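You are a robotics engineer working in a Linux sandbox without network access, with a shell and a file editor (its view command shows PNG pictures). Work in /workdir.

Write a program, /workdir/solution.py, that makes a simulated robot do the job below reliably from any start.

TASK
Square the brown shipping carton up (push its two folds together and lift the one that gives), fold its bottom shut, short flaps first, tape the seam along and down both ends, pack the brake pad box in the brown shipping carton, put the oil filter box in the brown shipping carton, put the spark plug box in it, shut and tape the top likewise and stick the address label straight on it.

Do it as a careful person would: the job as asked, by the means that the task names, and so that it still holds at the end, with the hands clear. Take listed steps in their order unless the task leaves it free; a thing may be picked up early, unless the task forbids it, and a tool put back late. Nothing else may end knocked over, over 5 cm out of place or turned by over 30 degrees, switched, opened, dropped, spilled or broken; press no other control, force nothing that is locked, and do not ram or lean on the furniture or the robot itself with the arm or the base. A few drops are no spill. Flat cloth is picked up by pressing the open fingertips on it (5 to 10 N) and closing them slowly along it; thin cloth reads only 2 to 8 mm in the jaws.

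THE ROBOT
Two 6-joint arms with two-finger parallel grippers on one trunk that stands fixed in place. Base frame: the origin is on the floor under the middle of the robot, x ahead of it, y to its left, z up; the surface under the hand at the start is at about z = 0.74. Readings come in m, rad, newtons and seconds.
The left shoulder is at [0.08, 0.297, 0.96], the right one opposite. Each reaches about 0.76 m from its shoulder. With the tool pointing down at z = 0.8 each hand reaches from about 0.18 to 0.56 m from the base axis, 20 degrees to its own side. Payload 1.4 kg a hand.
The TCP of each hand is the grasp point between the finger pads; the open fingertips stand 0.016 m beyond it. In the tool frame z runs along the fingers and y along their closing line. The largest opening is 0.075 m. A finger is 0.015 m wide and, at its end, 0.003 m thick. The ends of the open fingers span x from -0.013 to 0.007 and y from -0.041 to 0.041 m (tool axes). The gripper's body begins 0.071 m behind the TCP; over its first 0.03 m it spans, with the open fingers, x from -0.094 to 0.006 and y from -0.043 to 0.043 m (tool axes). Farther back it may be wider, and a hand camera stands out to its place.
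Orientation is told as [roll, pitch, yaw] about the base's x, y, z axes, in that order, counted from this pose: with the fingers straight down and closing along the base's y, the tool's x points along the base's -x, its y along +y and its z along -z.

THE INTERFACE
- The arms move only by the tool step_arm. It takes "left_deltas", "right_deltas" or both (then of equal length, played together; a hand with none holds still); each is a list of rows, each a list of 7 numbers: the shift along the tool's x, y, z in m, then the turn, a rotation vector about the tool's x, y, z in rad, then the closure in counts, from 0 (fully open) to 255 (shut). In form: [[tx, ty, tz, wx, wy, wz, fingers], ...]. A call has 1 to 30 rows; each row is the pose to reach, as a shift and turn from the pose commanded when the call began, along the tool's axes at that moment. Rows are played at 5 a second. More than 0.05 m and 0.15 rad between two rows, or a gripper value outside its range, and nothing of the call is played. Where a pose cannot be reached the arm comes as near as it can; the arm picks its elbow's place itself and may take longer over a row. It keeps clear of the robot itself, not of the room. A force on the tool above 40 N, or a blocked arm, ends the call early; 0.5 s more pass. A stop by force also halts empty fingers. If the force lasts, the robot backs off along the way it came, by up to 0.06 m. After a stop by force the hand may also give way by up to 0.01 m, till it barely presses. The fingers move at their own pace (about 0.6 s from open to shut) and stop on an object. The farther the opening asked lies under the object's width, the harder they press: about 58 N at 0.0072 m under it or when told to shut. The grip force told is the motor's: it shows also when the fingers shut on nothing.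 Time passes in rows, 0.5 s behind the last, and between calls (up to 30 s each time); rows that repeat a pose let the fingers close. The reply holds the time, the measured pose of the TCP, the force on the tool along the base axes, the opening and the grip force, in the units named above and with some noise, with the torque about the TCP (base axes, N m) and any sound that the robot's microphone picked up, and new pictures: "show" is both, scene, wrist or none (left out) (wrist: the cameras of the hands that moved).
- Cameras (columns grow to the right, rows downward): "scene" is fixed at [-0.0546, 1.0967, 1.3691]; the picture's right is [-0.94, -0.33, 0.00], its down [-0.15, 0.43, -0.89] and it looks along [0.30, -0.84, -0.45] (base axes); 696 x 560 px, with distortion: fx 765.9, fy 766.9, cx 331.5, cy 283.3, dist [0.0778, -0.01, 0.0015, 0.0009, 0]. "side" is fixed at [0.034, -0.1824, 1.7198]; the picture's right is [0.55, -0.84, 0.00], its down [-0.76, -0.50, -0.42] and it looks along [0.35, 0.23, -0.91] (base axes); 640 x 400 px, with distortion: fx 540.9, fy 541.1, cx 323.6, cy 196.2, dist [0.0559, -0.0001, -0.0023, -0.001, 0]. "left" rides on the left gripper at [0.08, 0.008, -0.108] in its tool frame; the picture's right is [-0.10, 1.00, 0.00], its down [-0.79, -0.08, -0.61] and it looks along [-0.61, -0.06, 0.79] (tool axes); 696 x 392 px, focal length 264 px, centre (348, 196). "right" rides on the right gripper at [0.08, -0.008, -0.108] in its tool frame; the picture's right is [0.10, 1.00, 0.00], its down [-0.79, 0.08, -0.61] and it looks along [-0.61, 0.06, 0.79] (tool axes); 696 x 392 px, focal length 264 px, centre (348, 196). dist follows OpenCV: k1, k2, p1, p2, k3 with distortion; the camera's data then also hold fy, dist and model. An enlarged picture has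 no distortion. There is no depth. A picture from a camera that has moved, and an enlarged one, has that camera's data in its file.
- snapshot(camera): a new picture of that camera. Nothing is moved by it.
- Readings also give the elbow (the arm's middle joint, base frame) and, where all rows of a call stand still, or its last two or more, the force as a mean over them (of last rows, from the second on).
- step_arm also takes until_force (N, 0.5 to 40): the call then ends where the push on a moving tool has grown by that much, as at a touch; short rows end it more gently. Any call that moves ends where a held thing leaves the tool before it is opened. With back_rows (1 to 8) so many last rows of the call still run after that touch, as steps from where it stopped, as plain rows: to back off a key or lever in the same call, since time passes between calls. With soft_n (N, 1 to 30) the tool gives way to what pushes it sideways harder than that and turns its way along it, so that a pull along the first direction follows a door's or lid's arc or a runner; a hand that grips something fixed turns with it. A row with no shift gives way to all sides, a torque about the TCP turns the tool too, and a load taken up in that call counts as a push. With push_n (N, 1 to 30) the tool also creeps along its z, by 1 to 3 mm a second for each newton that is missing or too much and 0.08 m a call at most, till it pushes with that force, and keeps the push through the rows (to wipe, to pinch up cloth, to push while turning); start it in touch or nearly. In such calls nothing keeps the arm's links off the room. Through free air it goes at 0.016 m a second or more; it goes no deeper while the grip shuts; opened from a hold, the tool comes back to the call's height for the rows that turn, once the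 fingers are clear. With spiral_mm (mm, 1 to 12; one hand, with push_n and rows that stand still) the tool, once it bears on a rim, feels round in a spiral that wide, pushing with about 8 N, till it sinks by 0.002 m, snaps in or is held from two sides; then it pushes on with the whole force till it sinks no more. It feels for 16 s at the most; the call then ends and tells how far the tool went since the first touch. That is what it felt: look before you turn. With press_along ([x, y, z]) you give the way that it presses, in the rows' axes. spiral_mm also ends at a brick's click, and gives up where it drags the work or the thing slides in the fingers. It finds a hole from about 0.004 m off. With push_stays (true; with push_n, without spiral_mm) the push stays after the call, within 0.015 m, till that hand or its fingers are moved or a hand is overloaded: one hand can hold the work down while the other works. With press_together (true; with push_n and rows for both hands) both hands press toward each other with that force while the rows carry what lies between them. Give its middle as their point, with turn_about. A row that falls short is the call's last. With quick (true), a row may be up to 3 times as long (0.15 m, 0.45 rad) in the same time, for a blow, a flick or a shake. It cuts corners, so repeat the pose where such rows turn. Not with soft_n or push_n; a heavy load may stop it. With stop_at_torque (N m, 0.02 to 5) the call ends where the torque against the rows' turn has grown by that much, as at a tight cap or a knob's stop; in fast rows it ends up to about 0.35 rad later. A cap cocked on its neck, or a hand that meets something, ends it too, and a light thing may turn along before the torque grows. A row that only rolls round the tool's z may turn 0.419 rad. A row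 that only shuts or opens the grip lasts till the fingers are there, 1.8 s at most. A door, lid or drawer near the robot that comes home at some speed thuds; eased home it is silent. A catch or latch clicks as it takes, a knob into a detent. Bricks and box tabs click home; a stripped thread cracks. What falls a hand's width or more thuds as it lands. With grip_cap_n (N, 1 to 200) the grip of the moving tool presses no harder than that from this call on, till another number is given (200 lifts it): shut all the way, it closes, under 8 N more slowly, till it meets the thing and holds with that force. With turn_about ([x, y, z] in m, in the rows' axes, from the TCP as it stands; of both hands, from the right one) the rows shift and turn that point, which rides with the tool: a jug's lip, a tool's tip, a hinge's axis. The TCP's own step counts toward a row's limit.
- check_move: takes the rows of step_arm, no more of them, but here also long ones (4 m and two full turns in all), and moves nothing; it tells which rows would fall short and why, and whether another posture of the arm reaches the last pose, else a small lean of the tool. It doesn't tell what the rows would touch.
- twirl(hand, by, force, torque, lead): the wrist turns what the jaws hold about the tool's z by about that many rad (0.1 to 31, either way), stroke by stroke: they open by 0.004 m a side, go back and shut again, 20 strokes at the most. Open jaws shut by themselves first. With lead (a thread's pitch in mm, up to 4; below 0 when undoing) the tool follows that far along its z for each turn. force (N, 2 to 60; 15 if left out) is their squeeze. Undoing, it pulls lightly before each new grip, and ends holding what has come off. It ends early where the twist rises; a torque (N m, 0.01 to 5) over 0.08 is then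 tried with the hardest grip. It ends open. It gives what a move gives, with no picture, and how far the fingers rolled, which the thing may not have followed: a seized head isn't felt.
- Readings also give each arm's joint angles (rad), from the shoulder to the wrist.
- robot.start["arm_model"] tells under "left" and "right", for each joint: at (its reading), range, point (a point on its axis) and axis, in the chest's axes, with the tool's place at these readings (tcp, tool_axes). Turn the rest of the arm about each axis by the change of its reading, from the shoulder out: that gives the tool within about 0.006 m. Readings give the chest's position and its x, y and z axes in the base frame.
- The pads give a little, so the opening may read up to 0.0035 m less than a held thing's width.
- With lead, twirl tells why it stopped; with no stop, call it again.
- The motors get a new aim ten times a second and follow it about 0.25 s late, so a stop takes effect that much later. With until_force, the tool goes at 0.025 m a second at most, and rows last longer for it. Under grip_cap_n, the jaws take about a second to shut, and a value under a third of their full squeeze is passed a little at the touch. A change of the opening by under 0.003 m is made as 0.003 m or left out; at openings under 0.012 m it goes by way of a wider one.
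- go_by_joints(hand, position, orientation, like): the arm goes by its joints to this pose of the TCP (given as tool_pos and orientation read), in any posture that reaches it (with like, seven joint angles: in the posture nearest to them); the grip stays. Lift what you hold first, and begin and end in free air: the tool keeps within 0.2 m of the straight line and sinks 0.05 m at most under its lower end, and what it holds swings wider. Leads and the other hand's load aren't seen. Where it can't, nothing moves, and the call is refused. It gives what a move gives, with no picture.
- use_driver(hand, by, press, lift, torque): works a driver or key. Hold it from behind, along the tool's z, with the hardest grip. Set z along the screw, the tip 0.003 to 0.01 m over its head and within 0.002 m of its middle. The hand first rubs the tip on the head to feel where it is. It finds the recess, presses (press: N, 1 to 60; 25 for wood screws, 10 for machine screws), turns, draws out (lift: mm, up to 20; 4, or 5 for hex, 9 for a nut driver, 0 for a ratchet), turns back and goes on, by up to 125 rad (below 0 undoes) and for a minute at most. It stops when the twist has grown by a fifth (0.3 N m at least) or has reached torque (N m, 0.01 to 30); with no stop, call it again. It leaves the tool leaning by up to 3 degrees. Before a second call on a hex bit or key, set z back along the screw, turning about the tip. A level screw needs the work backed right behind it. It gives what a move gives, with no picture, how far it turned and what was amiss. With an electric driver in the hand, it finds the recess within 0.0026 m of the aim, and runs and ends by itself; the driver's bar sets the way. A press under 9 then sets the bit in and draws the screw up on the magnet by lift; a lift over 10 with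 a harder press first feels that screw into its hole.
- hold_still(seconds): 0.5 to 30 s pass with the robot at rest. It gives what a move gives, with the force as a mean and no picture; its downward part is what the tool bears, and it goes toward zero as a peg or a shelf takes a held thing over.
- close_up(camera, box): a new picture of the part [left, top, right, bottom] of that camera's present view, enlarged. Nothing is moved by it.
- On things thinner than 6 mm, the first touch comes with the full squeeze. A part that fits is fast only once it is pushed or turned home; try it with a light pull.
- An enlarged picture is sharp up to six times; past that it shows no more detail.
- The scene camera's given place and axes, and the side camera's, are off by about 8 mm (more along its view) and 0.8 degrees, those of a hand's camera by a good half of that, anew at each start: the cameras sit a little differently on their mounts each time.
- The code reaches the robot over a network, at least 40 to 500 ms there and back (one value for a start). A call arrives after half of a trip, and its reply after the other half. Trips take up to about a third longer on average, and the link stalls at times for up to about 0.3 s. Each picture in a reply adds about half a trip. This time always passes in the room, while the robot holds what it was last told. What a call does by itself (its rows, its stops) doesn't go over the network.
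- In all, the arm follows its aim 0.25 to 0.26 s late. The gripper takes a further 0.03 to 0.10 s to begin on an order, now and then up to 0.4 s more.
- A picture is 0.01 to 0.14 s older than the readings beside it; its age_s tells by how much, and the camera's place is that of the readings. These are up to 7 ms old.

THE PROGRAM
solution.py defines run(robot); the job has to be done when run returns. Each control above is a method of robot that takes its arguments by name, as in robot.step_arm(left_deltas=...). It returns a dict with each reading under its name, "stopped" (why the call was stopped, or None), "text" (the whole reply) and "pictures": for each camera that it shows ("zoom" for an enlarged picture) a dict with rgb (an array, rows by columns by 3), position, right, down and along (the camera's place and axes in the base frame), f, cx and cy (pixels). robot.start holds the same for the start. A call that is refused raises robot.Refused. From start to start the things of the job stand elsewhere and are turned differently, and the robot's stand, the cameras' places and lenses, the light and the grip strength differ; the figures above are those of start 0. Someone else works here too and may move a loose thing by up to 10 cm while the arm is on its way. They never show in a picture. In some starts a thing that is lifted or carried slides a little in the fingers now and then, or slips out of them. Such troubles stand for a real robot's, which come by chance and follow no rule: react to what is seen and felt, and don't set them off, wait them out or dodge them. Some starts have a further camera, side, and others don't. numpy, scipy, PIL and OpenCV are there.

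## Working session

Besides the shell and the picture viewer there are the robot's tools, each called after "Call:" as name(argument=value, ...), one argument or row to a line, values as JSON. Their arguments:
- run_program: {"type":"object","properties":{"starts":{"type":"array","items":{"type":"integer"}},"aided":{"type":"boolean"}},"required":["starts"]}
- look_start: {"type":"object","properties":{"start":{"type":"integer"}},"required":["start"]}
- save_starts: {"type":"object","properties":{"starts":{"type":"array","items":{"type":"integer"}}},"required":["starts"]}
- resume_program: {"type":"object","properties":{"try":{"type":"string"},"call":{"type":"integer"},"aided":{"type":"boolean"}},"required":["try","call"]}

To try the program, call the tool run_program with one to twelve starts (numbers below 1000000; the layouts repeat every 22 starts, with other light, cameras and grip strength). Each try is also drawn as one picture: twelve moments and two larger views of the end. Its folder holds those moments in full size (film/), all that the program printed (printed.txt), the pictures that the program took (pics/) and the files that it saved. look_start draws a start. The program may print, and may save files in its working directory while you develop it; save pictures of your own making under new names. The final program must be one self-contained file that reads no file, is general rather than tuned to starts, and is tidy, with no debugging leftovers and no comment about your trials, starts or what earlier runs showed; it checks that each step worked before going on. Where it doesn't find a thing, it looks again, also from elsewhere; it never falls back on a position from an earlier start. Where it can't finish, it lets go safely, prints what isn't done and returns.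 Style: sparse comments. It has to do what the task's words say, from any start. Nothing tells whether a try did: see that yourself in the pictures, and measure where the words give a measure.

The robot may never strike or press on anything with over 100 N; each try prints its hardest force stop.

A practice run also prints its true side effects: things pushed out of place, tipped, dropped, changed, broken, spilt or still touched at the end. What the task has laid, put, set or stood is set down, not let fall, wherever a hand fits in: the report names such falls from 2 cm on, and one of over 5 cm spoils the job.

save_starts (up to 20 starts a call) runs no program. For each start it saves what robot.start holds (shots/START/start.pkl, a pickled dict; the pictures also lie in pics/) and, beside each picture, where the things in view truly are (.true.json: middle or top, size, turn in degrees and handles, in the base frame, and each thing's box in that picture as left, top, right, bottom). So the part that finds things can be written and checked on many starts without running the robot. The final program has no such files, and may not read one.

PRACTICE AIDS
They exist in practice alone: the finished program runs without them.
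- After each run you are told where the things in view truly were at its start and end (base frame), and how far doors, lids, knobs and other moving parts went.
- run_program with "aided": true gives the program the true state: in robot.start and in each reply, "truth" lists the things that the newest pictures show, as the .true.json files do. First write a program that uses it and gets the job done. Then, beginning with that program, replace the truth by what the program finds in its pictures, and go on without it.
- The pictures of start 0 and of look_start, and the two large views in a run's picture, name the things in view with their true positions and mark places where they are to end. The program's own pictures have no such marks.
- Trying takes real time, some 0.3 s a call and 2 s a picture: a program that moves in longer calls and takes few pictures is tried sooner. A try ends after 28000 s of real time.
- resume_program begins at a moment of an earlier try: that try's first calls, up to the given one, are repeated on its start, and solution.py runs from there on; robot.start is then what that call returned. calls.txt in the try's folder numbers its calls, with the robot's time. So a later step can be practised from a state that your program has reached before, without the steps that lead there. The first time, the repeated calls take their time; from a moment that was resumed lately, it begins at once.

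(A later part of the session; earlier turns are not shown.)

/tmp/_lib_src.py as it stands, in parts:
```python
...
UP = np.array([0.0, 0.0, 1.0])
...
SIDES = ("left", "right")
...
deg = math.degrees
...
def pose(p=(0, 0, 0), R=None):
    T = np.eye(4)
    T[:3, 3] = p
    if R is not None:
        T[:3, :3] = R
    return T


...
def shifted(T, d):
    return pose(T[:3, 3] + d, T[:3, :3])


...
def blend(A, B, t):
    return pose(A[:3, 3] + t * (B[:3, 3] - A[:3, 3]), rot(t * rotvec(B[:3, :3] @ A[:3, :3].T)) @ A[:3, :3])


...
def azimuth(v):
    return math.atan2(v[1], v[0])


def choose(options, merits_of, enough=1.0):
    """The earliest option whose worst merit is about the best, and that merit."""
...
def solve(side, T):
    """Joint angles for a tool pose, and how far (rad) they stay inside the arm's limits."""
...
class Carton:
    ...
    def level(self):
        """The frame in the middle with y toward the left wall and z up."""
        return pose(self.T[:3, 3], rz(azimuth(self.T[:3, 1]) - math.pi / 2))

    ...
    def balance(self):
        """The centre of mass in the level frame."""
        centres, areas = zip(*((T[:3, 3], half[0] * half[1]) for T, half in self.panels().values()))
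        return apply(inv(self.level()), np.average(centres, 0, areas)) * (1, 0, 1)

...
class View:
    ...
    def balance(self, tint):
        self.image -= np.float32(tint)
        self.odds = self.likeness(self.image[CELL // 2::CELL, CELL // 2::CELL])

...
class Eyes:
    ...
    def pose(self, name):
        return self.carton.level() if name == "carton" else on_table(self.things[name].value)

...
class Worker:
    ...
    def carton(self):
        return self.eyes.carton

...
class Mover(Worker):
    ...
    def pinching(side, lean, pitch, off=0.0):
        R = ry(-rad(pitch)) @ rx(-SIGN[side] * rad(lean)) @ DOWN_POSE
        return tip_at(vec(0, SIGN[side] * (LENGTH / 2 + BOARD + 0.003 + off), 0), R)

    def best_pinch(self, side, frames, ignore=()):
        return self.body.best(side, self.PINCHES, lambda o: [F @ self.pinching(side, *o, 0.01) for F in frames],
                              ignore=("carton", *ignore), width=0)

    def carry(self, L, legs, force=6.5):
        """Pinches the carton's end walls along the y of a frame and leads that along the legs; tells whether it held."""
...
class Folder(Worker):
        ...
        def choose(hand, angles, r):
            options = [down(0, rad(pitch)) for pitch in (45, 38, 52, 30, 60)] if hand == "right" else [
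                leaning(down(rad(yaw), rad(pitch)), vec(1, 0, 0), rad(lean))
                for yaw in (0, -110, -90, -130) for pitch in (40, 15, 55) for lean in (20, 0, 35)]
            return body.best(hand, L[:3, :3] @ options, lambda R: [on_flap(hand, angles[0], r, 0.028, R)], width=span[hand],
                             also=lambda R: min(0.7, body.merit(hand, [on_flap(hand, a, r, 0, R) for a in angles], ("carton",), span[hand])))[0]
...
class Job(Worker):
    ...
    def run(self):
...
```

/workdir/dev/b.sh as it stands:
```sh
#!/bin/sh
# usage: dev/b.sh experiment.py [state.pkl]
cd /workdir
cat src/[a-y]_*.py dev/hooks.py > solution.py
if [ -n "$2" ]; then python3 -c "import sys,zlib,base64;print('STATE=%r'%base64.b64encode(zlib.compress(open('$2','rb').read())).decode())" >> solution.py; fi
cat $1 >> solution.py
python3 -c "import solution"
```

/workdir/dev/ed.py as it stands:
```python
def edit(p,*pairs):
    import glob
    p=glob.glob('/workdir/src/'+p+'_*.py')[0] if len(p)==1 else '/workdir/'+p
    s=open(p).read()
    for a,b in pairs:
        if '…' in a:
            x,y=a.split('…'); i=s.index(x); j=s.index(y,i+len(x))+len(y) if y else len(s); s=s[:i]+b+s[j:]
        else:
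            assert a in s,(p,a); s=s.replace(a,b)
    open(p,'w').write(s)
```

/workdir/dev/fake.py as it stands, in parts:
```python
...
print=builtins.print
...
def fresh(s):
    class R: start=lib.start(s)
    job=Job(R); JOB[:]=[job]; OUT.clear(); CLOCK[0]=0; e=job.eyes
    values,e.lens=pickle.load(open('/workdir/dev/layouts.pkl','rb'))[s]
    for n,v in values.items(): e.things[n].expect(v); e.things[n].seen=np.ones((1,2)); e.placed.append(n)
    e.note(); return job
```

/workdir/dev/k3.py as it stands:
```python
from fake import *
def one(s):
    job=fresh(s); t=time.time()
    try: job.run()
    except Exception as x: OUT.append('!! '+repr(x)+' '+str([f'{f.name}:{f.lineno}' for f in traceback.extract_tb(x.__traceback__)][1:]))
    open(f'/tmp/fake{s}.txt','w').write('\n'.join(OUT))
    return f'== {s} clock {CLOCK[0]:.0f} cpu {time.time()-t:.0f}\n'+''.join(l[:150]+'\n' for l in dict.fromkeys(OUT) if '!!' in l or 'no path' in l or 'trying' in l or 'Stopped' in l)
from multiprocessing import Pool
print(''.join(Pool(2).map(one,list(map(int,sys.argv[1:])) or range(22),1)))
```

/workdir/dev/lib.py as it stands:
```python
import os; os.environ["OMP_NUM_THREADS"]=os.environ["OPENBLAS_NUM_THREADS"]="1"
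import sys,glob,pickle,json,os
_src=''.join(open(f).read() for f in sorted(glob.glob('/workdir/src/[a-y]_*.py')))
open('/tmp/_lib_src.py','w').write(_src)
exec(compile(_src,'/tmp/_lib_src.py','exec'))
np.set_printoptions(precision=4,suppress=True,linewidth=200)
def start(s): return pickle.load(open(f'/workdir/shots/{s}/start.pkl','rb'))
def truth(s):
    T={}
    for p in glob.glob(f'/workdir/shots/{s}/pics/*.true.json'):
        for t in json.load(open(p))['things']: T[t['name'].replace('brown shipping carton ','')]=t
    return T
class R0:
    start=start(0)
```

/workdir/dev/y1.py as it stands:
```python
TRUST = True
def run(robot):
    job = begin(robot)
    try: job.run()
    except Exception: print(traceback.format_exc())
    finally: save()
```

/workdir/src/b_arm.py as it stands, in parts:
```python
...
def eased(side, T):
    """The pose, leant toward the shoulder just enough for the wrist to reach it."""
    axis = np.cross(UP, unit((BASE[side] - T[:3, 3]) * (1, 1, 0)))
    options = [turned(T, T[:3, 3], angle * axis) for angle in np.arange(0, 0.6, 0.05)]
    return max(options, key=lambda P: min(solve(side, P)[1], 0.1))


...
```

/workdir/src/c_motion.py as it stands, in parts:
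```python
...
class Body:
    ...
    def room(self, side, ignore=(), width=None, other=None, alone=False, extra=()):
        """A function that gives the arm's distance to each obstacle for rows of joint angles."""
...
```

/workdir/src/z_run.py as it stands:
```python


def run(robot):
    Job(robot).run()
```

```bash
cd /workdir/dev; cut -c1-170 /tmp/fake16.txt | sed 's/np.float64//g' | grep -v "^inside\|^set down\|^expected\|^inspect"; grep "^spot" /tmp/fake6.txt /tmp/fake5.txt | cut -c1-170
```

```text
spot turn [0.4  0.02] 0 [0.7 1.  1.  0.8 0.9]
spot squa [0.4  0.14] 0 [1.  1.  0.5 1.  1.  1. ]
spot tapi [0.44 0.04] 60 [1.  1.  1.  0.8 1.  1.  0.7 1.  0.9 1.  1.  0.6]
spot stat [ 0.5  -0.55] 45 [1.  1.  0.8]
shift gun 1.0
MARK move the tape gun
park brake pad box False 226 0.6
shift brake pad box left 0 [0.38 0.37 0.74]
park oil filter box False 218 0.0
park spark plug box False 342 0.44999999999999996
shift spark plug box left 0 [0.38 0.46 0.74]
park oil filter box False 98 0.0
park oil filter box True 882 0.5
shift oil filter box right -0.2 [0.38 0.25 0.74]
park oil filter box False 98 0.6
shift oil filter box left 0 [0.5  0.37 0.74]
  no path left 0.0s start spark plug box 0.038 goal other arm -0.051 slack 0.69
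MARK bring the goods to hand
MARK slide the flat carton
MARK square the carton
turn by 85.41633763895341 0.48931373599101907
{'left': ((34, 68), (0.48931373599101907)), 'right': ((40, 62), (0.5918898062800872))}
MARK turn the carton
MARK fold the short flaps
{'left': ((34, 25), 0.992), 'right': ((34, 68), (0.5542026535214695))}
MARK place the carton
MARK fold a long flap
MARK fold a long flap
anchor 0.8710207398983781 [-0.8138 -0.4698 -0.342 ]
shift gun 1.0
MARK move the tape gun
redder [100. 100. 100. 100. 100. 100. 100.]
MARK tape the seam
{'left': ((34, 25), 0.992), 'right': ((34, 62), 0.4368734720361811)}
MARK place the carton
turn by 90.0 0.5372350745598355
{'left': ((40, 62), (0.5372350745598355)), 'right': ((40, 62), (0.7231676893167692))}
MARK turn the carton
turn by 90.0 0.45545628750891237
{'left': ((40, 62), (0.45545628750891237)), 'right': ((40, 62), (0.5708487131494233))}
MARK turn the carton
MARK spread the short flaps
MARK pack the brake pad box
MARK pack the oil filter box
MARK pack the spark plug box
MARK fold the short flaps
{'left': ((34, 15), (0.9783360923617779)), 'right': ((34, 68), (-0.10040323187639767))}
trying to place the carton: the hands cannot reach the carton's ends
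{'left': ((34, 15), (0.9783360923617779)), 'right': ((34, 68), (-0.10040323187639767))}
trying to place the carton: the hands cannot reach the carton's ends
{'left': ((34, 15), (0.9783360923617779)), 'right': ((34, 68), (-0.10040323187639767))}
trying to place the carton: the hands cannot reach the carton's ends
{'left': ((34, 15), (0.9783360923617779)), 'right': ((34, 68), (-0.10040323187639767))}
trying to place the carton: the hands cannot reach the carton's ends
Stopped: could not place the carton. Not done: fold the top shut, tape the top, put the tape gun back, stick the label on.
shift gun 1.0
MARK move the tape gun
/tmp/fake6.txt:spot turn [0.46 0.02] 0 [1.  1.  0.9 0.7 0.9]
/tmp/fake6.txt:spot squa [ 0.48 -0.02] 0 [1.  0.8 1.  1.  0.9 1. ]
/tmp/fake6.txt:spot tapi [ 0.48 -0.12] 45 [1.  1.  1.  0.7 1.  1.  0.8 1.  0.7 1.  1.  0.8]
/tmp/fake6.txt:spot stat [ 0.48 -0.58] 45 [1.  1.  0.8]
/tmp/fake5.txt:spot turn [0.39 0.02] 0 [1.  1.  1.  0.7 0.8]
/tmp/fake5.txt:spot squa [0.38 0.12] 0 [1.  1.  1.  1.  0.9 1. ]
/tmp/fake5.txt:spot tapi [ 0.42 -0.1 ] 45 [1.  0.3 1.  1.  1.  1.  1.  0.7 1.  1.  0.5 0.4]
/tmp/fake5.txt:spot stat [ 0.36 -0.58] 35 [1. 1. 1.]
```

```bash
cd /workdir/dev; cat > t2.py <<'E'
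from fake import *
job=fresh(int(sys.argv[1]))
class Stop(Exception): pass
def rec(): raise Stop
job.recover=rec
try: job.run()
except Stop: pass
b=job.body; L=job.carton.level(); print(L[:3,3],deg(azimuth(L[:3,0])),job.carton.balance(),job.eyes.things['feeder'].value)
goal=pose((*job.tape_spot[:2,3],L[2,3]),job.tape_spot[:3,:3])
names=[n for n in b.boxes if not n.startswith('carton')]
for o in [(34,45),(34,55),(34,62),(34,68)]:
  for t in (0,.25,.5,.75,1):
    q,s=solve('right',blend(L,goal,t)@pose(job.carton.balance()+0.012*UP)@job.mover.pinching('right',*o,0.01)); d=b.room('right',('carton',),0,alone=True)(q[None])[0]
    print(o,t,round(s,2),names[d.argmin()],d.min().round(3),end=' | ')
  print()
E
python3 t2.py 16
```

```text
[0.4    0.02   0.7933] 0.0 [0.     0.     0.0065] [ 0.5305 -0.2833 -0.0174]
(34, 45) 0 0.49 table 0.062 | (34, 45) 0.25 0.8 table 0.062 | (34, 45) 0.5 0.76 feeder label 0.033 | (34, 45) 0.75 0.64 feeder -0.002 | (34, 45) 1 -0.25 feeder 0.013 | 
(34, 55) 0 0.36 table 0.037 | (34, 55) 0.25 0.65 table 0.037 | (34, 55) 0.5 0.71 feeder label 0.034 | (34, 55) 0.75 0.55 feeder -0.006 | (34, 55) 1 0.06 feeder 0.018 | 
(34, 62) 0 0.29 table 0.02 | (34, 62) 0.25 0.57 table 0.02 | (34, 62) 0.5 0.68 table 0.02 | (34, 62) 0.75 0.49 feeder -0.005 | (34, 62) 1 0.27 feeder 0.02 | 
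(34, 68) 0 0.07 table 0.006 | (34, 68) 0.25 0.36 table 0.006 | (34, 68) 0.5 0.65 table 0.006 | (34, 68) 0.75 0.44 feeder -0.002 | (34, 68) 1 0.3 table 0.006 | 
```

```bash
cd /workdir/dev; cat > /tmp/e.py <<'E'
import sys; sys.path.insert(0,'/workdir/dev')
from ed import edit
edit('h',('''        goals = [blend(L, pose((*spot…-0.002 * UP)]]):
''','''
        def way(goal, lift):
            return [shifted(blend(L, goal, t) @ pinch, lift * UP) for t in np.linspace(0, 1, 5)] + [shifted(goal @ pinch, -0.002 * UP)]
        options = itertools.product([blend(L, pose((*spot[:2, 3], L[2, 3]), spot[:3, :3]), share) for share in (1, 0.7, 0.5)], (0.014, 0.03))
        (goal, lift), _ = choose(options, lambda option: (self.best_pinch(side, [L @ pinch, *way(*option)])[1] for side in SIDES), 0.25)
        frames = way(goal, lift)
        if self.carry(L @ pinch, [frames[:3], frames[3:5], frames[5:]]):
'''))
edit('y',('for t, rise in ((0, 0.015), (0.5, 0.03), (1, 0.03), (1, 0.015))]','for t, rise in ((0, 0.015), (0.5, 0.04), (0.75, 0.04), (1, 0.015))]'))
E
python3 /tmp/e.py; python3 k3.py 4 5 16 6; cd ..; sh dev/b.sh dev/y1.py
```

```text
== 4 clock 801 cpu 23
== 5 clock 832 cpu 23
  !! unreachable right [ 0.5213 -0.2118  0.821 ] -0.01 ['<lambda>', 'place', 'carry']
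== 16 clock 848 cpu 28
  no path left 0.0s start spark plug box 0.038 goal other arm -0.051 slack 0.69
== 6 clock 824 cpu 17
  !! unreachable left [0.4306 0.0628 0.8264] -0.05 ['<lambda>', 'pack', 'set_down']
```

```bash
cd /workdir/dev; cat > /tmp/e.py <<'E'
import sys; sys.path.insert(0,'/workdir/dev')
from ed import edit
edit('k',('shifted(body.arm[side].aim, 0.055 * UP)','eased(side, shifted(body.arm[side].aim, 0.055 * UP))'))
E
python3 /tmp/e.py; sed -n 94,101p ../src/b_arm.py; cd ..; sh dev/b.sh dev/y1.py
```

```text
def eased(side, T):
    """The pose, leant toward the shoulder just enough for the wrist to reach it."""
    axis = np.cross(UP, unit((BASE[side] - T[:3, 3]) * (1, 1, 0)))
    options = [turned(T, T[:3, 3], angle * axis) for angle in np.arange(0, 0.6, 0.05)]
    return max(options, key=lambda P: min(solve(side, P)[1], 0.1))


# ---------------------------------------------------------------- shapes and free paths
```

Call:
run_program(
  starts=[9,13,14,2,16],
  aided=true,
)

```text
start 9: the program ran to its end; ended at 610 s after 475 calls; force stops 0; side effects: none; picture: runs/053_start9/film.png
truly, at the start (base frame, m): brown shipping carton middle [0.376, -0.032, 0.742], turned -92.0 degrees; brake pad box middle [0.375, 0.159, 0.754], turned 140.0 degrees; brown shipping carton inside top [0.332, -0.031, 0.818], turned -92.0 degrees; oil filter box middle [0.536, 0.102, 0.761], turned 113.0 degrees; spark plug box middle [0.498, 0.316, 0.752], turned 149.0 degrees; address label middle [0.501, -0.386, 0.815], turned -91.0 degrees; brown shipping carton left wall middle [0.377, -0.002, 0.748], turned to 2.0 degrees (shut 90.0, open 0.0); brown shipping carton left bottom flap middle [0.293, 0.001, 0.748], turned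 to 0.0 degrees (shut 90.0, open 0.0); brown shipping carton left top flap middle [0.462, -0.005, 0.748], turned to 0.0 degrees (shut 90.0, open 0.0); brown shipping carton front bottom flap middle [0.288, -0.029, 0.742], turned to 0.0 degrees (shut 90.0, open 0.0); red tape gun middle [0.447, -0.532, 0.769], turned 1.0 degrees; brown shipping carton front top flap middle [0.465, -0.035, 0.742], turned to 0.0 degrees (shut 90.0, open 0.0); label feeder middle [0.527, -0.387, 0.777], turned -91.0 degrees; brown shipping carton right bottom flap middle [0.285, -0.209, 0.744], turned to -0.0 degrees (shut 90.0, open 0.0); brown shipping carton right wall middle [0.37, -0.212, 0.744], turned to 2.0 degrees (shut 90.0, open 0.0); brown shipping carton back bottom flap middle [0.282, -0.179, 0.751], turned to 0.0 degrees (shut 90.0, open 0.0)
truly, at the end (base frame, m): brown shipping carton middle [0.469, 0.002, 0.866], turned -30.0 degrees; brake pad box middle [0.377, 0.371, 0.754], turned -120.0 degrees; brown shipping carton inside top [0.508, 0.068, 0.911], turned -30.0 degrees; oil filter box middle [0.501, 0.429, 0.761], turned 30.0 degrees; spark plug box middle [0.498, 0.316, 0.752], turned 149.0 degrees; address label middle [0.501, -0.386, 0.815], turned -91.0 degrees; brown shipping carton left wall middle [0.418, 0.12, 0.866], turned to 87.4 degrees (shut 90.0, open 0.0); brown shipping carton left bottom flap middle [0.45, 0.1, 0.913], turned to 90.3 degrees (shut 90.0, open 0.0); red tape gun middle [0.445, -0.532, 0.769], turned 1.0 degrees; label feeder middle [0.527, -0.387, 0.777], turned -91.0 degrees; brown shipping carton left top flap middle [0.418, 0.12, 0.782], turned to 0.0 degrees (shut 90.0, open 0.0); brown shipping carton back bottom flap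 middle [0.533, 0.098, 0.917], turned to 90.3 degrees (shut 90.0, open 0.0); brown shipping carton back wall middle [0.552, 0.131, 0.866], turned to 92.6 degrees (shut 90.0, open 0.0); brown shipping carton front bottom flap middle [0.488, 0.035, 0.917], turned to 90.3 degrees (shut 90.0, open 0.0); brown shipping carton right bottom flap middle [0.57, 0.033, 0.913], turned to 90.0 degrees (shut 90.0, open 0.0)
truly, parts that move: brown shipping carton left wall turns from 90 (shut) to 0 (open) degrees: 2 at the start, 2 to 135 on the way, 87.4 at the end; brown shipping carton left bottom flap turns from 90 (shut) to 0 (open) degrees: 0 at the start, 0 to 153.2 on the way, 90.3 at the end; brown shipping carton left top flap turns from 90 (shut) to 0 (open) degrees: 0 at the start, 0 to 0 on the way, 0 at the end; brown shipping carton front bottom flap turns from 90 (shut) to 0 (open) degrees: 0 at the start, 0 to 90.3 on the way, 90.3 at the end; brown shipping carton front top flap turns from 90 (shut) to 0 (open) degrees: 0 at the start, -1.2 to 2.9 on the way, -1.2 at the end; brown shipping carton right bottom flap turns from 90 (shut) to 0 (open) degrees: -0 at the start, -0 to 149.9 on the way, 90 at the end; brown shipping carton right wall turns from 90 (shut) to 0 (open) degrees: 2 at the start, 2 to 135 on the way, 87.4 at the end; brown shipping carton back bottom flap turns from 90 (shut) to 0 (open) degrees: 0 at the start, 0 to 90.3 on the way, 90.3 at the end
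[('11_move', 474)] MARK 11_move 474 t 604.2

start 13: the program ran to its end; ended at 1147 s after 837 calls; force stops 0; side effects: none; picture: runs/053_start13/film.png
truly, at the start (base frame, m): brown shipping carton middle [0.36, -0.004, 0.742], turned -79.0 degrees; brake pad box middle [0.609, 0.14, 0.754], turned 154.0 degrees; brown shipping carton inside top [0.316, -0.013, 0.818], turned -79.0 degrees; oil filter box middle [0.461, 0.182, 0.761], turned 164.0 degrees; spark plug box middle [0.383, 0.281, 0.752], turned 52.0 degrees; address label middle [0.421, -0.406, 0.815], turned -84.0 degrees; brown shipping carton back bottom flap middle [0.3, -0.168, 0.751], turned to 0.0 degrees (shut 90.0, open 0.0); brown shipping carton back wall middle [0.387, -0.152, 0.751], turned to 178.0 degrees (shut 90.0, open 0.0); brown shipping carton right bottom flap middle [0.31, -0.197, 0.744], turned to -0.0 degrees (shut 90.0, open 0.0); brown shipping carton right wall middle [0.393, -0.181, 0.744], turned to 2.0 degrees (shut 90.0, open 0.0); brown shipping carton front bottom flap middle [0.272, -0.021, 0.742], turned to 0.0 degrees (shut 90.0, open 0.0); brown shipping carton left bottom flap middle [0.271, 0.009, 0.748], turned to 0.0 degrees (shut 90.0, open 0.0); brown shipping carton left wall middle [0.354, 0.025, 0.748], turned to 2.0 degrees (shut 90.0, open 0.0); brown shipping carton back top flap middle [0.475, -0.135, 0.751], turned to 0.0 degrees (shut 90.0, open 0.0); brown shipping carton left top flap middle [0.437, 0.041, 0.748], turned to 0.0 degrees (shut 90.0, open 0.0); brown shipping carton right top flap middle [0.477, -0.165, 0.744], turned to -0.0 degrees (shut 90.0, open 0.0)
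truly, at the end (base frame, m): brown shipping carton middle [0.466, 0.018, 0.792], turned -93.0 degrees; address label middle [0.353, 0.012, 0.846], turned -3.0 degrees; label feeder middle [0.447, -0.404, 0.777], turned -84.0 degrees; brown shipping carton left wall middle [0.395, 0.125, 0.792], turned to 87.4 degrees (shut 90.0, open 0.0); brown shipping carton left top flap middle [0.395, 0.087, 0.839], turned to 89.9 degrees (shut 90.0, open 0.0); red tape gun middle [0.484, -0.574, 0.769], turned 1.0 degrees; brown shipping carton back top flap middle [0.351, 0.017, 0.843], turned to 90.2 degrees (shut 90.0, open 0.0); brown shipping carton right wall middle [0.384, -0.088, 0.792], turned to 87.4 degrees (shut 90.0, open 0.0); brown shipping carton front top flap middle [0.428, 0.02, 0.843], turned to 90.2 degrees (shut 90.0, open 0.0); brown shipping carton right top flap middle [0.385, -0.05, 0.839], turned to 89.9 degrees (shut 90.0, open 0.0); brown shipping carton back wall middle [0.313, 0.019, 0.792], turned to 92.6 degrees (shut 90.0, open 0.0); brown shipping carton front bottom flap middle [0.428, 0.02, 0.742], turned to 90.0 degrees (shut 90.0, open 0.0)
truly, parts that move: brown shipping carton back bottom flap turns from 90 (shut) to 0 (open) degrees: 0 at the start, 0 to 90.3 on the way, 90 at the end; brown shipping carton back wall turns from 90 (shut) to 0 (open) degrees: 178 at the start, 45 to 178 on the way, 92.6 at the end; brown shipping carton right bottom flap turns from 90 (shut) to 0 (open) degrees: -0 at the start, -0 to 149.6 on the way, 89.7 at the end; brown shipping carton right wall turns from 90 (shut) to 0 (open) degrees: 2 at the start, 2 to 135 on the way, 87.4 at the end; brown shipping carton front bottom flap turns from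 90 (shut) to 0 (open) degrees: 0 at the start, 0 to 90.3 on the way, 90 at the end; brown shipping carton left bottom flap turns from 90 (shut) to 0 (open) degrees: 0 at the start, 0 to 152.6 on the way, 89.7 at the end; brown shipping carton left wall turns from 90 (shut) to 0 (open) degrees: 2 at the start, 2 to 135 on the way, 87.4 at the end; brown shipping carton back top flap turns from 90 (shut) to 0 (open) degrees: 0 at the start, -0.2 to 90.3 on the way, 90.2 at the end
[('26_stick', 837)] The carton is packed, taped and labelled.

start 14: the program ran to its end; ended at 464 s after 371 calls; force stops 2, the hardest at 40 N; side effects: none; picture: runs/053_start14/film.png
truly, at the start (base frame, m): brown shipping carton middle [0.303, -0.039, 0.742], turned -87.0 degrees; brake pad box middle [0.304, 0.163, 0.754], turned 123.0 degrees; brown shipping carton inside top [0.259, -0.041, 0.818], turned -87.0 degrees; oil filter box middle [0.45, 0.183, 0.761], turned -128.0 degrees; spark plug box middle [0.322, 0.319, 0.752], turned -81.0 degrees; address label middle [0.386, -0.36, 0.815], turned -107.0 degrees; brown shipping carton back wall middle [0.311, -0.188, 0.751], turned to 178.0 degrees (shut 90.0, open 0.0); brown shipping carton back bottom flap middle [0.222, -0.193, 0.751], turned to 0.0 degrees (shut 90.0, open 0.0); brown shipping carton back top flap middle [0.4, -0.184, 0.751], turned to 0.0 degrees (shut 90.0, open 0.0); brown shipping carton left wall middle [0.302, -0.009, 0.748], turned to 2.0 degrees (shut 90.0, open 0.0); brown shipping carton front bottom flap middle [0.215, -0.043, 0.742], turned to 0.0 degrees (shut 90.0, open 0.0); brown shipping carton front top flap middle [0.392, -0.034, 0.742], turned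 to 0.0 degrees (shut 90.0, open 0.0); brown shipping carton left bottom flap middle [0.217, -0.013, 0.748], turned to 0.0 degrees (shut 90.0, open 0.0); brown shipping carton left top flap middle [0.387, -0.004, 0.748], turned to 0.0 degrees (shut 90.0, open 0.0); label feeder middle [0.411, -0.368, 0.777], turned -107.0 degrees; leaflet middle [0.656, -0.208, 0.873], turned -94.0 degrees
truly, at the end (base frame, m): brown shipping carton middle [0.428, -0.038, 0.866], turned -71.0 degrees; brake pad box middle [0.405, 0.364, 0.754], turned 90.0 degrees; brown shipping carton inside top [0.501, -0.014, 0.911], turned -71.0 degrees; oil filter box middle [0.255, 0.43, 0.761], turned 120.0 degrees; spark plug box middle [0.498, 0.369, 0.752], turned -90.0 degrees; address label middle [0.386, -0.36, 0.815], turned -107.0 degrees; label feeder middle [0.411, -0.368, 0.777], turned -107.0 degrees; red tape gun middle [0.407, -0.534, 0.769], turned -5.0 degrees; brown shipping carton left wall middle [0.468, 0.084, 0.866], turned to 87.4 degrees (shut 90.0, open 0.0); brown shipping carton left bottom flap middle [0.479, 0.048, 0.913], turned to 90.7 degrees (shut 90.0, open 0.0); brown shipping carton front bottom flap middle [0.429, -0.038, 0.955], turned to 1.4 degrees (shut 90.0, open 0.0); brown shipping carton left top flap middle [0.468, 0.084, 0.781], turned to 0.0 degrees (shut 90.0, open 0.0); brown shipping carton right wall middle [0.536, -0.118, 0.866], turned to 87.4 degrees (shut 90.0, open 0.0); brown shipping carton right bottom flap middle [0.526, -0.082, 0.913], turned to 90.0 degrees (shut 90.0, open 0.0); brown shipping carton right top flap middle [0.536, -0.117, 0.781], turned to 1.4 degrees (shut 90.0, open 0.0); brown shipping carton front top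 flap middle [0.429, -0.038, 0.778], turned to 1.1 degrees (shut 90.0, open 0.0)
truly, parts that move: brown shipping carton back wall turns from 90 (shut) to 0 (open) degrees: 178 at the start, 45 to 178 on the way, 92.6 at the end; brown shipping carton back bottom flap turns from 90 (shut) to 0 (open) degrees: 0 at the start, -0.2 to 90.3 on the way, 47.6 at the end; brown shipping carton back top flap turns from 90 (shut) to 0 (open) degrees: 0 at the start, 0 to 8.4 on the way, 5.1 at the end; brown shipping carton left wall turns from 90 (shut) to 0 (open) degrees: 2 at the start, 2 to 135 on the way, 87.4 at the end; brown shipping carton front bottom flap turns from 90 (shut) to 0 (open) degrees: 0 at the start, -0.6 to 11.5 on the way, 1.4 at the end; brown shipping carton front top flap turns from 90 (shut) to 0 (open) degrees: 0 at the start, 0 to 1.5 on the way, 1.1 at the end; brown shipping carton left bottom flap turns from 90 (shut) to 0 (open) degrees: 0 at the start, 0 to 154.7 on the way, 90.7 at the end; brown shipping carton left top flap turns from 90 (shut) to 0 (open) degrees: 0 at the start, 0 to 0 on the way, 0 at the end
[('08_move', 370)] MARK 08_move 370 t 454.7

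start 2: the program ran to its end; ended at 396 s after 341 calls; force stops 0; side effects: none; picture: runs/053_start2/film.png
truly, at the start (base frame, m): brown shipping carton middle [0.502, 0.044, 0.742], turned -92.0 degrees; brake pad box middle [0.478, 0.267, 0.754], turned 5.0 degrees; brown shipping carton inside top [0.457, 0.046, 0.818], turned -92.0 degrees; oil filter box middle [0.681, 0.178, 0.761], turned -159.0 degrees; spark plug box middle [0.401, 0.404, 0.752], turned -125.0 degrees; address label middle [0.585, -0.314, 0.815], turned -92.0 degrees; brown shipping carton left bottom flap middle [0.418, 0.077, 0.748], turned to 0.0 degrees (shut 90.0, open 0.0); brown shipping carton front bottom flap middle [0.413, 0.047, 0.742], turned to 0.0 degrees (shut 90.0, open 0.0); brown shipping carton back bottom flap middle [0.408, -0.103, 0.751], turned to 0.0 degrees (shut 90.0, open 0.0); brown shipping carton left wall middle [0.503, 0.074, 0.748], turned to 2.0 degrees (shut 90.0, open 0.0); brown shipping carton right bottom flap middle [0.411, -0.133, 0.744], turned to -0.0 degrees (shut 90.0, open 0.0); brown shipping carton back wall middle [0.497, -0.106, 0.751], turned to 178.0 degrees (shut 90.0, open 0.0); brown shipping carton left top flap middle [0.587, 0.071, 0.748], turned to 0.0 degrees (shut 90.0, open 0.0); brown shipping carton front top flap middle [0.59, 0.041, 0.742], turned to 0.0 degrees (shut 90.0, open 0.0); brown shipping carton back top flap middle [0.585, -0.109, 0.751], turned to 0.0 degrees (shut 90.0, open 0.0)
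truly, at the end (base frame, m): brown shipping carton middle [0.481, 0.049, 0.866], turned -38.0 degrees; brake pad box middle [0.47, 0.34, 0.754], turned 60.0 degrees; brown shipping carton inside top [0.528, 0.11, 0.911], turned -38.0 degrees; oil filter box middle [0.446, 0.517, 0.761], turned 149.0 degrees; spark plug box middle [0.401, 0.404, 0.752], turned -125.0 degrees; address label middle [0.585, -0.314, 0.815], turned -92.0 degrees; brown shipping carton left wall middle [0.446, 0.174, 0.866], turned to 87.4 degrees (shut 90.0, open 0.0); brown shipping carton left bottom flap middle [0.475, 0.149, 0.913], turned to 90.2 degrees (shut 90.0, open 0.0); brown shipping carton left top flap middle [0.446, 0.174, 0.782], turned to 0.0 degrees (shut 90.0, open 0.0); red tape gun middle [0.52, -0.439, 0.769], turned -2.0 degrees; brown shipping carton back bottom flap middle [0.561, 0.143, 0.94], turned to 52.7 degrees (shut 90.0, open 0.0); brown shipping carton front bottom flap middle [0.481, 0.05, 0.955], turned to 1.4 degrees (shut 90.0, open 0.0); brown shipping carton back wall middle [0.58, 0.167, 0.866], turned to 92.6 degrees (shut 90.0, open 0.0); label feeder middle [0.611, -0.315, 0.777], turned -92.0 degrees; brown shipping carton back top flap middle [0.579, 0.166, 0.778], turned to 1.5 degrees (shut 90.0, open 0.0); brown shipping carton right bottom flap middle [0.586, 0.068, 0.914], turned to 89.1 degrees (shut 90.0, open 0.0)
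truly, parts that move: brown shipping carton left bottom flap turns from 90 (shut) to 0 (open) degrees: 0 at the start, 0 to 154.7 on the way, 90.2 at the end; brown shipping carton front bottom flap turns from 90 (shut) to 0 (open) degrees: 0 at the start, 0 to 14.5 on the way, 1.4 at the end; brown shipping carton back bottom flap turns from 90 (shut) to 0 (open) degrees: 0 at the start, -0.3 to 90.3 on the way, 52.7 at the end; brown shipping carton left wall turns from 90 (shut) to 0 (open) degrees: 2 at the start, 2 to 135 on the way, 87.4 at the end; brown shipping carton right bottom flap turns from 90 (shut) to 0 (open) degrees: -0 at the start, -0 to 150.3 on the way, 89.1 at the end; brown shipping carton back wall turns from 90 (shut) to 0 (open) degrees: 178 at the start, 45 to 178 on the way, 92.6 at the end; brown shipping carton left top flap turns from 90 (shut) to 0 (open) degrees: 0 at the start, 0 to 0 on the way, 0 at the end; brown shipping carton front top flap turns from 90 (shut) to 0 (open) degrees: 0 at the start, -0.1 to 2.4 on the way, 0.3 at the end
[('08_move', 340)] MARK 08_move 340 t 390.2

start 16: the program ran to its end; ended at 473 s after 416 calls; force stops 0; side effects: none; picture: runs/053_start16/film.png
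truly, at the start (base frame, m): brown shipping carton middle [0.418, 0.034, 0.742], turned -76.0 degrees; brake pad box middle [0.39, 0.229, 0.754], turned 144.0 degrees; brown shipping carton inside top [0.375, 0.023, 0.818], turned -76.0 degrees; oil filter box middle [0.636, -0.092, 0.761], turned 138.0 degrees; spark plug box middle [0.594, 0.152, 0.752], turned -113.0 degrees; address label middle [0.505, -0.283, 0.815], turned -91.0 degrees; brown shipping carton back bottom flap middle [0.369, -0.133, 0.751], turned to 0.0 degrees (shut 90.0, open 0.0); brown shipping carton left bottom flap middle [0.328, 0.043, 0.748], turned to 0.0 degrees (shut 90.0, open 0.0); brown shipping carton left wall middle [0.41, 0.063, 0.748], turned to 2.0 degrees (shut 90.0, open 0.0); brown shipping carton front bottom flap middle [0.332, 0.012, 0.742], turned to 0.0 degrees (shut 90.0, open 0.0); brown shipping carton back wall middle [0.455, -0.111, 0.751], turned to 178.0 degrees (shut 90.0, open 0.0); brown shipping carton left top flap middle [0.493, 0.084, 0.748], turned to 0.0 degrees (shut 90.0, open 0.0); brown shipping carton front top flap middle [0.504, 0.056, 0.742], turned to 0.0 degrees (shut 90.0, open 0.0); brown shipping carton back top flap middle [0.541, -0.089, 0.751], turned to 0.0 degrees (shut 90.0, open 0.0); label feeder middle [0.531, -0.283, 0.777], turned -91.0 degrees
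truly, at the end (base frame, m): brown shipping carton middle [0.5, 0.004, 0.866], turned -44.0 degrees; brake pad box middle [0.384, 0.369, 0.754], turned 180.0 degrees; brown shipping carton inside top [0.554, 0.059, 0.911], turned -44.0 degrees; oil filter box middle [0.499, 0.37, 0.761], turned -1.0 degrees; spark plug box middle [0.379, 0.459, 0.752], turned 0.0 degrees; address label middle [0.505, -0.283, 0.815], turned -91.0 degrees; brown shipping carton left wall middle [0.48, 0.131, 0.866], turned to 87.4 degrees (shut 90.0, open 0.0); brown shipping carton left bottom flap middle [0.506, 0.103, 0.913], turned to 89.9 degrees (shut 90.0, open 0.0); label feeder middle [0.531, -0.283, 0.777], turned -91.0 degrees; brown shipping carton left top flap middle [0.48, 0.131, 0.782], turned to 0.0 degrees (shut 90.0, open 0.0); red tape gun middle [0.57, -0.474, 0.769], turned -16.0 degrees; brown shipping carton back bottom flap middle [0.591, 0.088, 0.941], turned to 52.2 degrees (shut 90.0, open 0.0); brown shipping carton front bottom flap middle [0.501, 0.004, 0.955], turned to 1.4 degrees (shut 90.0, open 0.0); brown shipping carton back wall middle [0.612, 0.109, 0.866], turned to 92.6 degrees (shut 90.0, open 0.0)
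truly, parts that move: brown shipping carton back bottom flap turns from 90 (shut) to 0 (open) degrees: 0 at the start, 0 to 90.3 on the way, 52.2 at the end; brown shipping carton left bottom flap turns from 90 (shut) to 0 (open) degrees: 0 at the start, 0 to 154 on the way, 89.9 at the end; brown shipping carton left wall turns from 90 (shut) to 0 (open) degrees: 2 at the start, 2 to 135 on the way, 87.4 at the end; brown shipping carton front bottom flap turns from 90 (shut) to 0 (open) degrees: 0 at the start, 0 to 11.5 on the way, 1.4 at the end; brown shipping carton back wall turns from 90 (shut) to 0 (open) degrees: 178 at the start, 45 to 178 on the way, 92.6 at the end; brown shipping carton left top flap turns from 90 (shut) to 0 (open) degrees: 0 at the start, 0 to 0 on the way, 0 at the end; brown shipping carton front top flap turns from 90 (shut) to 0 (open) degrees: 0 at the start, -0.2 to 2.4 on the way, 0.4 at the end; brown shipping carton back top flap turns from 90 (shut) to 0 (open) degrees: 0 at the start, 0 to 8.2 on the way, 2 at the end
[('08_move', 415)] MARK 08_move 415 t 468.4
```

```bash
cd /workdir; for s in 9 14 2 16 13; do echo "== $s"; grep -n "BAD\|trying\|STOP\|Stopped\|has moved\|redder\|no path\|^label\|^inside" runs/053_start$s/out.txt | cut -c1-150; done
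```

```text
== 9
154:BAD 31 #378 carton 0.68 -1 -1 0 0 0 0 0 0 0 37 -47 0 0 1s
158:BAD 34 #399 carton 0.69 -1 0 0 0 0 0 0 0 0 38 -52 0 0 1s
163:redder [-- 19.0 20.0 19.0 18.0 16.0 18.0]
166:trying to place the carton: the hands cannot reach the carton's ends
169:trying to place the carton: the hands cannot reach the carton's ends
172:trying to place the carton: the hands cannot reach the carton's ends
175:trying to place the carton: the hands cannot reach the carton's ends
177:Stopped: could not place the carton. Not done: turn the carton over, pack the goods, fold the top shut, tape the top, put the tape gun back, stick
== 14
53:  STOP 177 stopped in row 6 (right hand): the force on the tool passed its limit at 40 N (the reading
54:trying to square the carton: stopped in row 6 (right hand): the force on the tool passed its limit at 40 N (the readings are from after the stop); 
60:the carton has moved
88:BAD 23 #246 carton 0.76 0 -2 0 0 0 0 0 0 0 0 -1 8 12 1s
106:BAD 27 #290 carton 0.60 -6 9 0 9 0 0 0 0 0 0 -8 0 2 1s
111:  STOP 303 stopped in row 2 (right hand): the force on the tool passed its limit at 40 N (the reading
112:trying to fold a long flap: stopped in row 2 (right hand): the force on the tool passed its limit at 40 N (the readings are from after the stop); 
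113:BAD 29 #311 carton 0.44 1 0 0 0 0 0 -4 0 0 6 39 0 0 4s
121:Stopped: could not fold a long flap. Not done: fold the bottom shut, tape the bottom, turn the carton over, pack the goods, fold the top shut, tap
== 2
52:BAD 14 #167 carton 0.32 1 0 0 0 0 0 0 0 0 0 0 0 0 4s
109:Stopped: could not fold a long flap. Not done: fold the bottom shut, tape the bottom, turn the carton over, pack the goods, fold the top shut, tap
== 16
43:  no path left 0.0s start spark plug box 0.039 goal other arm -0.048 slack 0.70
129:Stopped: could not fold a long flap. Not done: fold the bottom shut, tape the bottom, turn the carton over, pack the goods, fold the top shut, tap
== 13
107:BAD 28 #297 carton 0.68 0 0 0 0 0 0 0 0 0 8 0 0 0 1s
157:redder [14.0 23.0 21.0 17.0 17.0 18.0 19.0]
195:inside brake pad box 0.0 0.32127838519764507
197:BAD 44 #467 carton 0.69 0 0 0 0 0 0 0 0 12 0 0 0 0 1s
202:inside brake pad box 0.8846153846153847 0.061396131202691336
204:inside oil filter box 0.0 0.05214465937762826
206:BAD 47 #496 carton 0.66 0 1 0 0 0 0 0 1 44 0 0 0 0 1s
211:inside oil filter box 0.8899999999999998 0.15727502102607233
213:inside spark plug box 0.0 0.14129520605550883
220:inside spark plug box 0.36363636363636365 0.24726661059714045
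258:BAD 59 #626 carton 0.57 0 1 0 0 0 8 8 0 0 0 0 0 0 1s
264:BAD 62 #660 carton 0.77 -1 -1 0 0 0 14 -1 0 0 0 0 0 0 1s
304:BAD 66 #721 carton 0.76 0 0 0 0 0 -1 11 0 0 0 0 0 0 1s
309:redder [10.0 21.0 22.0 21.0 18.0 19.0 20.0]
326:label seen 0.002077562326869806 0.0005714285714285715
327:label 38.0 0.998
329:label seen 1.0252770083102494 0.0
330:label seen 0.14750692520775624 0.0
337:label seen 1.0273545706371192 0.0
338:label at [-0.0378 -0.0089  0.    ] -0.19930585299846898
```

View /workdir/runs/053_start13/film.png

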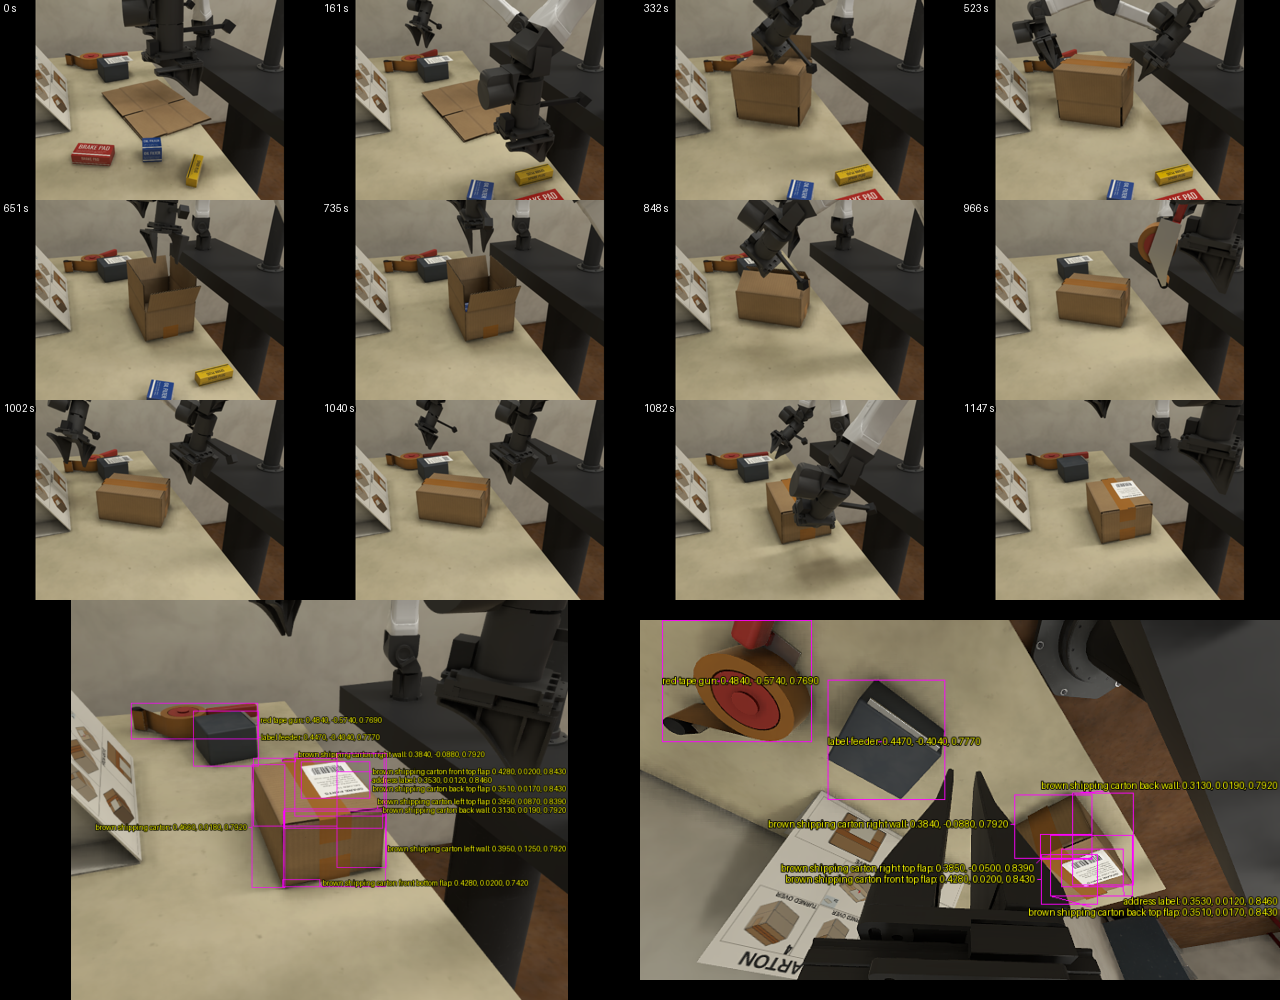

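```bash
cd /workdir; f() { sed -n "/MARK 0._place/,/MARK 0._move\|held/p" runs/053_start$1/out.txt | head -$2 | sed 's/ turn=.*FL/ FL/; s/ lb=[0-9]* rb=[0-9]*//; s/  */ /g' | cut -c1-190; }; f 2 32; echo; f 13 28 | tail -16
```

```text
MARK 06_place 217 t 265.5
see 20 #226 carton 0.91 0 0 0 0 0 0 0 0 0 1 0 0 0 1s
#230 fold 15 f=6.3 r=0.061 give=-0.002 le=[1 2 0] re=[ 1 0 -3]: th=87 ft=2 fb=10 bb=16 c=[439 0 867] yaw=55 FL=[9 6 3] FR=[-6 -7 0]
#231 fold 27 f=6.2 r=0.060 give=-0.001 le=[ 0 1 -1] re=[ 1 1 -2]: th=87 ft=2 fb=10 bb=30 c=[439 0 866] yaw=55 FL=[10 5 3] FR=[-7 -9 -1]
#232 fold 37 f=6.4 r=0.059 give=-0.001 le=[0 2 0] re=[ 2 0 -3]: th=87 ft=2 fb=10 bb=42 c=[439 -1 866] yaw=55 FL=[9 5 4] FR=[-8 -7 0]
#233 fold 50 f=6.1 r=0.056 give=-0.001 le=[ 0 1 -2] re=[ 2 0 -3]: th=87 ft=2 fb=10 bb=56 c=[439 0 866] yaw=55 FL=[8 3 5] FR=[-7 -6 -1]
#234 fold 63 f=5.8 r=0.054 give=-0.001 le=[ 0 2 -2] re=[ 2 0 -2]: th=87 fb=10 bb=69 c=[439 0 866] yaw=55 FL=[8 3 5] FR=[-6 -7 -1]
#236 flat le=[ 4 -1 2] re=[2 3 6]: th=87 bt=4 bb=90 c=[442 4 866] yaw=55 FL=[ 1 1 10] FR=[2 2 2]
#238 back le=[4 0 6] re=[4 3 6]: th=87 bb=51 c=[441 1 866] yaw=55 FL=[-7 1 -2] FR=[4 2 2]
see 21 #242 carton 0.92 1 0 0 0 0 0 -1 0 0 0 0 0 -2 1s
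MARK 07_fold 242 t 296.7
see 22 #248 carton 0.82 1 1 0 -1 0 0 0 0 0 0 0 0 0 1s
#253 fold 22 f=5.4 r=0.062 give=0.001 le=[-2 0 0] re=[ 4 2 -1]: th=87 fb=11 bb=81 c=[449 10 871] yaw=54 FL=[5 3 5] FR=[-6 -8 -1]
#254 fold 41 f=4.0 r=0.053 give=-0.004 le=[-7 -2 -2] re=[ 0 -1 -9]: th=87 bt=6 fb=6 bb=90 c=[458 21 874] yaw=54 FL=[5 2 4] FR=[-7 -7 -1]
#255 fold 65 f=3.0 r=0.039 give=-0.003 le=[-7 -1 -3] re=[ -8 -9 -18]: th=87 bt=7 bb=90 c=[460 25 875] yaw=54 FL=[5 1 3] FR=[-6 -6 0]
#257 back le=[ 2 -2 8] re=[6 3 8]: th=87 bb=52 c=[457 15 866] yaw=54 FL=[-7 0 -2] FR=[4 3 2]
see 23 #261 carton 0.92 1 1 0 0 0 0 0 0 0 0 -1 0 1 1s
see 24 #269 carton 0.91 1 1 0 0 0 0 0 0 0 0 0 0 0 1s
#274 fold 24 f=5.1 r=0.063 give=0.001 le=[-2 1 0] re=[ 5 3 -1]: th=87 bt=2 fb=11 bb=83 c=[465 25 872] yaw=53 FL=[4 3 6] FR=[-6 -7 0]
#275 fold 43 f=3.7 r=0.056 give=-0.004 le=[-8 -1 -3] re=[ 1 0 -8]: th=87 bt=8 fb=6 bb=90 c=[474 37 874] yaw=53 FL=[3 3 4] FR=[-7 -7 -1]
#276 fold 66 f=3.0 r=0.042 give=0.001 le=[-5 2 -2] re=[ -5 -7 -16]: th=87 bt=10 bb=90 c=[477 42 875] yaw=53 FL=[2 2 2] FR=[-7 -6 0]
#278 flat le=[ 4 -2 8] re=[-15 -14 -30]: th=87 bt=3 fb=6 bb=56 c=[481 48 866] yaw=53 FL=[-7 1 0] FR=[-1 -1 7]
#280 back le=[4 0 6] re=[4 5 8]: th=87 bb=53 c=[480 48 866] yaw=53 FL=[-6 1 -2] FR=[3 3 1]
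see 25 #284 carton 0.92 1 1 0 0 0 1 0 0 0 0 0 0 0 1s
see 26 #290 carton 0.88 2 1 0 -1 0 0 0 0 0 0 0 0 0 1s
#294 fold 14 f=6.7 r=0.055 give=0.006 le=[ 2 3 -2] re=[-2 -3 -5]: th=87 fb=15 bb=76 c=[484 50 869] yaw=52 FL=[6 6 6] FR=[-8 -9 0]
#295 fold 47 f=3.0 r=0.089 give=-0.036 le=[-35 -19 -12] re=[12 15 5]: th=88 bb=70 c=[513 98 866] yaw=54 FL=[0 0 2] FR=[-4 -4 -1]
#296 fold 73 f=3.0 r=0.066 give=-0.020 le=[-22 -9 -8] re=[ 1 4 -11]: th=87 bb=66 c=[522 105 866] yaw=54 FL=[-5 0 0] FR=[0 1 2]
#298 flat le=[ 0 0 -2] re=[-18 -18 -43]: th=87 bb=53 c=[530 108 866] yaw=52 FL=[ 3 -1 -2] FR=[-1 -1 1]
#300 back le=[ 5 -1 6] re=[3 4 5]: th=87 bb=53 c=[530 108 866] yaw=52 FL=[-8 -1 -2] FR=[4 4 2]
see 27 #304 carton 0.91 0 1 0 1 0 0 0 0 0 -1 0 0 0 1s
Stopped: could not fold a long flap. Not done: fold the bottom shut, tape the bottom, turn the carton over, pack the goods, fold the top shut, tape the top, put the tape gun back, stick the 

#253 back le=[ 6 -1 8] re=[0 2 3]: th=87 bb=51 c=[440 -62 866] yaw=56 FL=[-6 1 -3] FR=[3 2 1]
see 24 #257 carton 0.89 0 0 0 0 0 0 -1 0 0 -1 0 0 -1 1s
MARK 07_fold 257 t 335.5
see 25 #264 carton 0.88 0 0 0 0 0 0 0 0 0 0 0 0 0 1s
#268 fold 15 f=6.6 r=0.057 give=0.008 le=[ 4 5 -3] re=[-1 -1 -3]: th=87 fb=15 bb=72 c=[444 -56 868] yaw=55 FL=[6 5 5] FR=[-8 -9 0]
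#269 fold 25 f=6.7 r=0.056 give=0.005 le=[ 2 2 -3] re=[ 0 -1 -3]: th=87 bt=3 fb=30 bb=73 c=[443 -57 867] yaw=55 FL=[8 4 6] FR=[-8 -7 0]
#270 fold 38 f=6.5 r=0.055 give=0.005 le=[ 2 2 -3] re=[ 0 0 -4]: th=87 bt=3 fb=41 bb=73 c=[443 -58 867] yaw=56 FL=[3 4 4] FR=[-7 -7 1]
#271 fold 49 f=6.5 r=0.051 give=0.005 le=[ 2 2 -3] re=[-1 -3 -4]: th=87 bt=3 fb=53 bb=73 c=[443 -58 866] yaw=56 FL=[1 5 3] FR=[-5 -7 4]
#272 fold 63 f=6.0 r=0.049 give=0.005 le=[ 1 2 -3] re=[-2 -3 -5]: th=87 bt=3 fb=68 bb=73 c=[443 -58 867] yaw=56 FL=[2 3 3] FR=[-2 -5 6]
#274 flat le=[-1 -1 3] re=[ 1 -1 2]: th=87 bt=4 fb=90 bb=51 c=[445 -55 866] yaw=55 FL=[-3 0 -2] FR=[ 0 -2 14]
#276 back le=[ 3 -3 6] re=[4 3 7]: th=87 fb=51 bb=51 c=[442 -58 866] yaw=55 FL=[-7 2 -2] FR=[-1 1 -1]
see 26 #280 carton 0.59 0 -1 0 0 0 -1 0 0 0 0 7 0 0 1s
MARK 08_fold 280 t 361.5
see 27 #287 gun 0.49 -1 2 0 1s
BAD 28 #297 carton 0.68 0 0 0 0 0 0 0 0 0 8 0 0 0 1s
#303 held le=[0 1 1] re=[ 0 1 -6]: th=87 ft=3 fb=90 bb=90 c=[440 -62 866] yaw=56 FL=[-2 2 15] FR=[ 0 1 -5]
```

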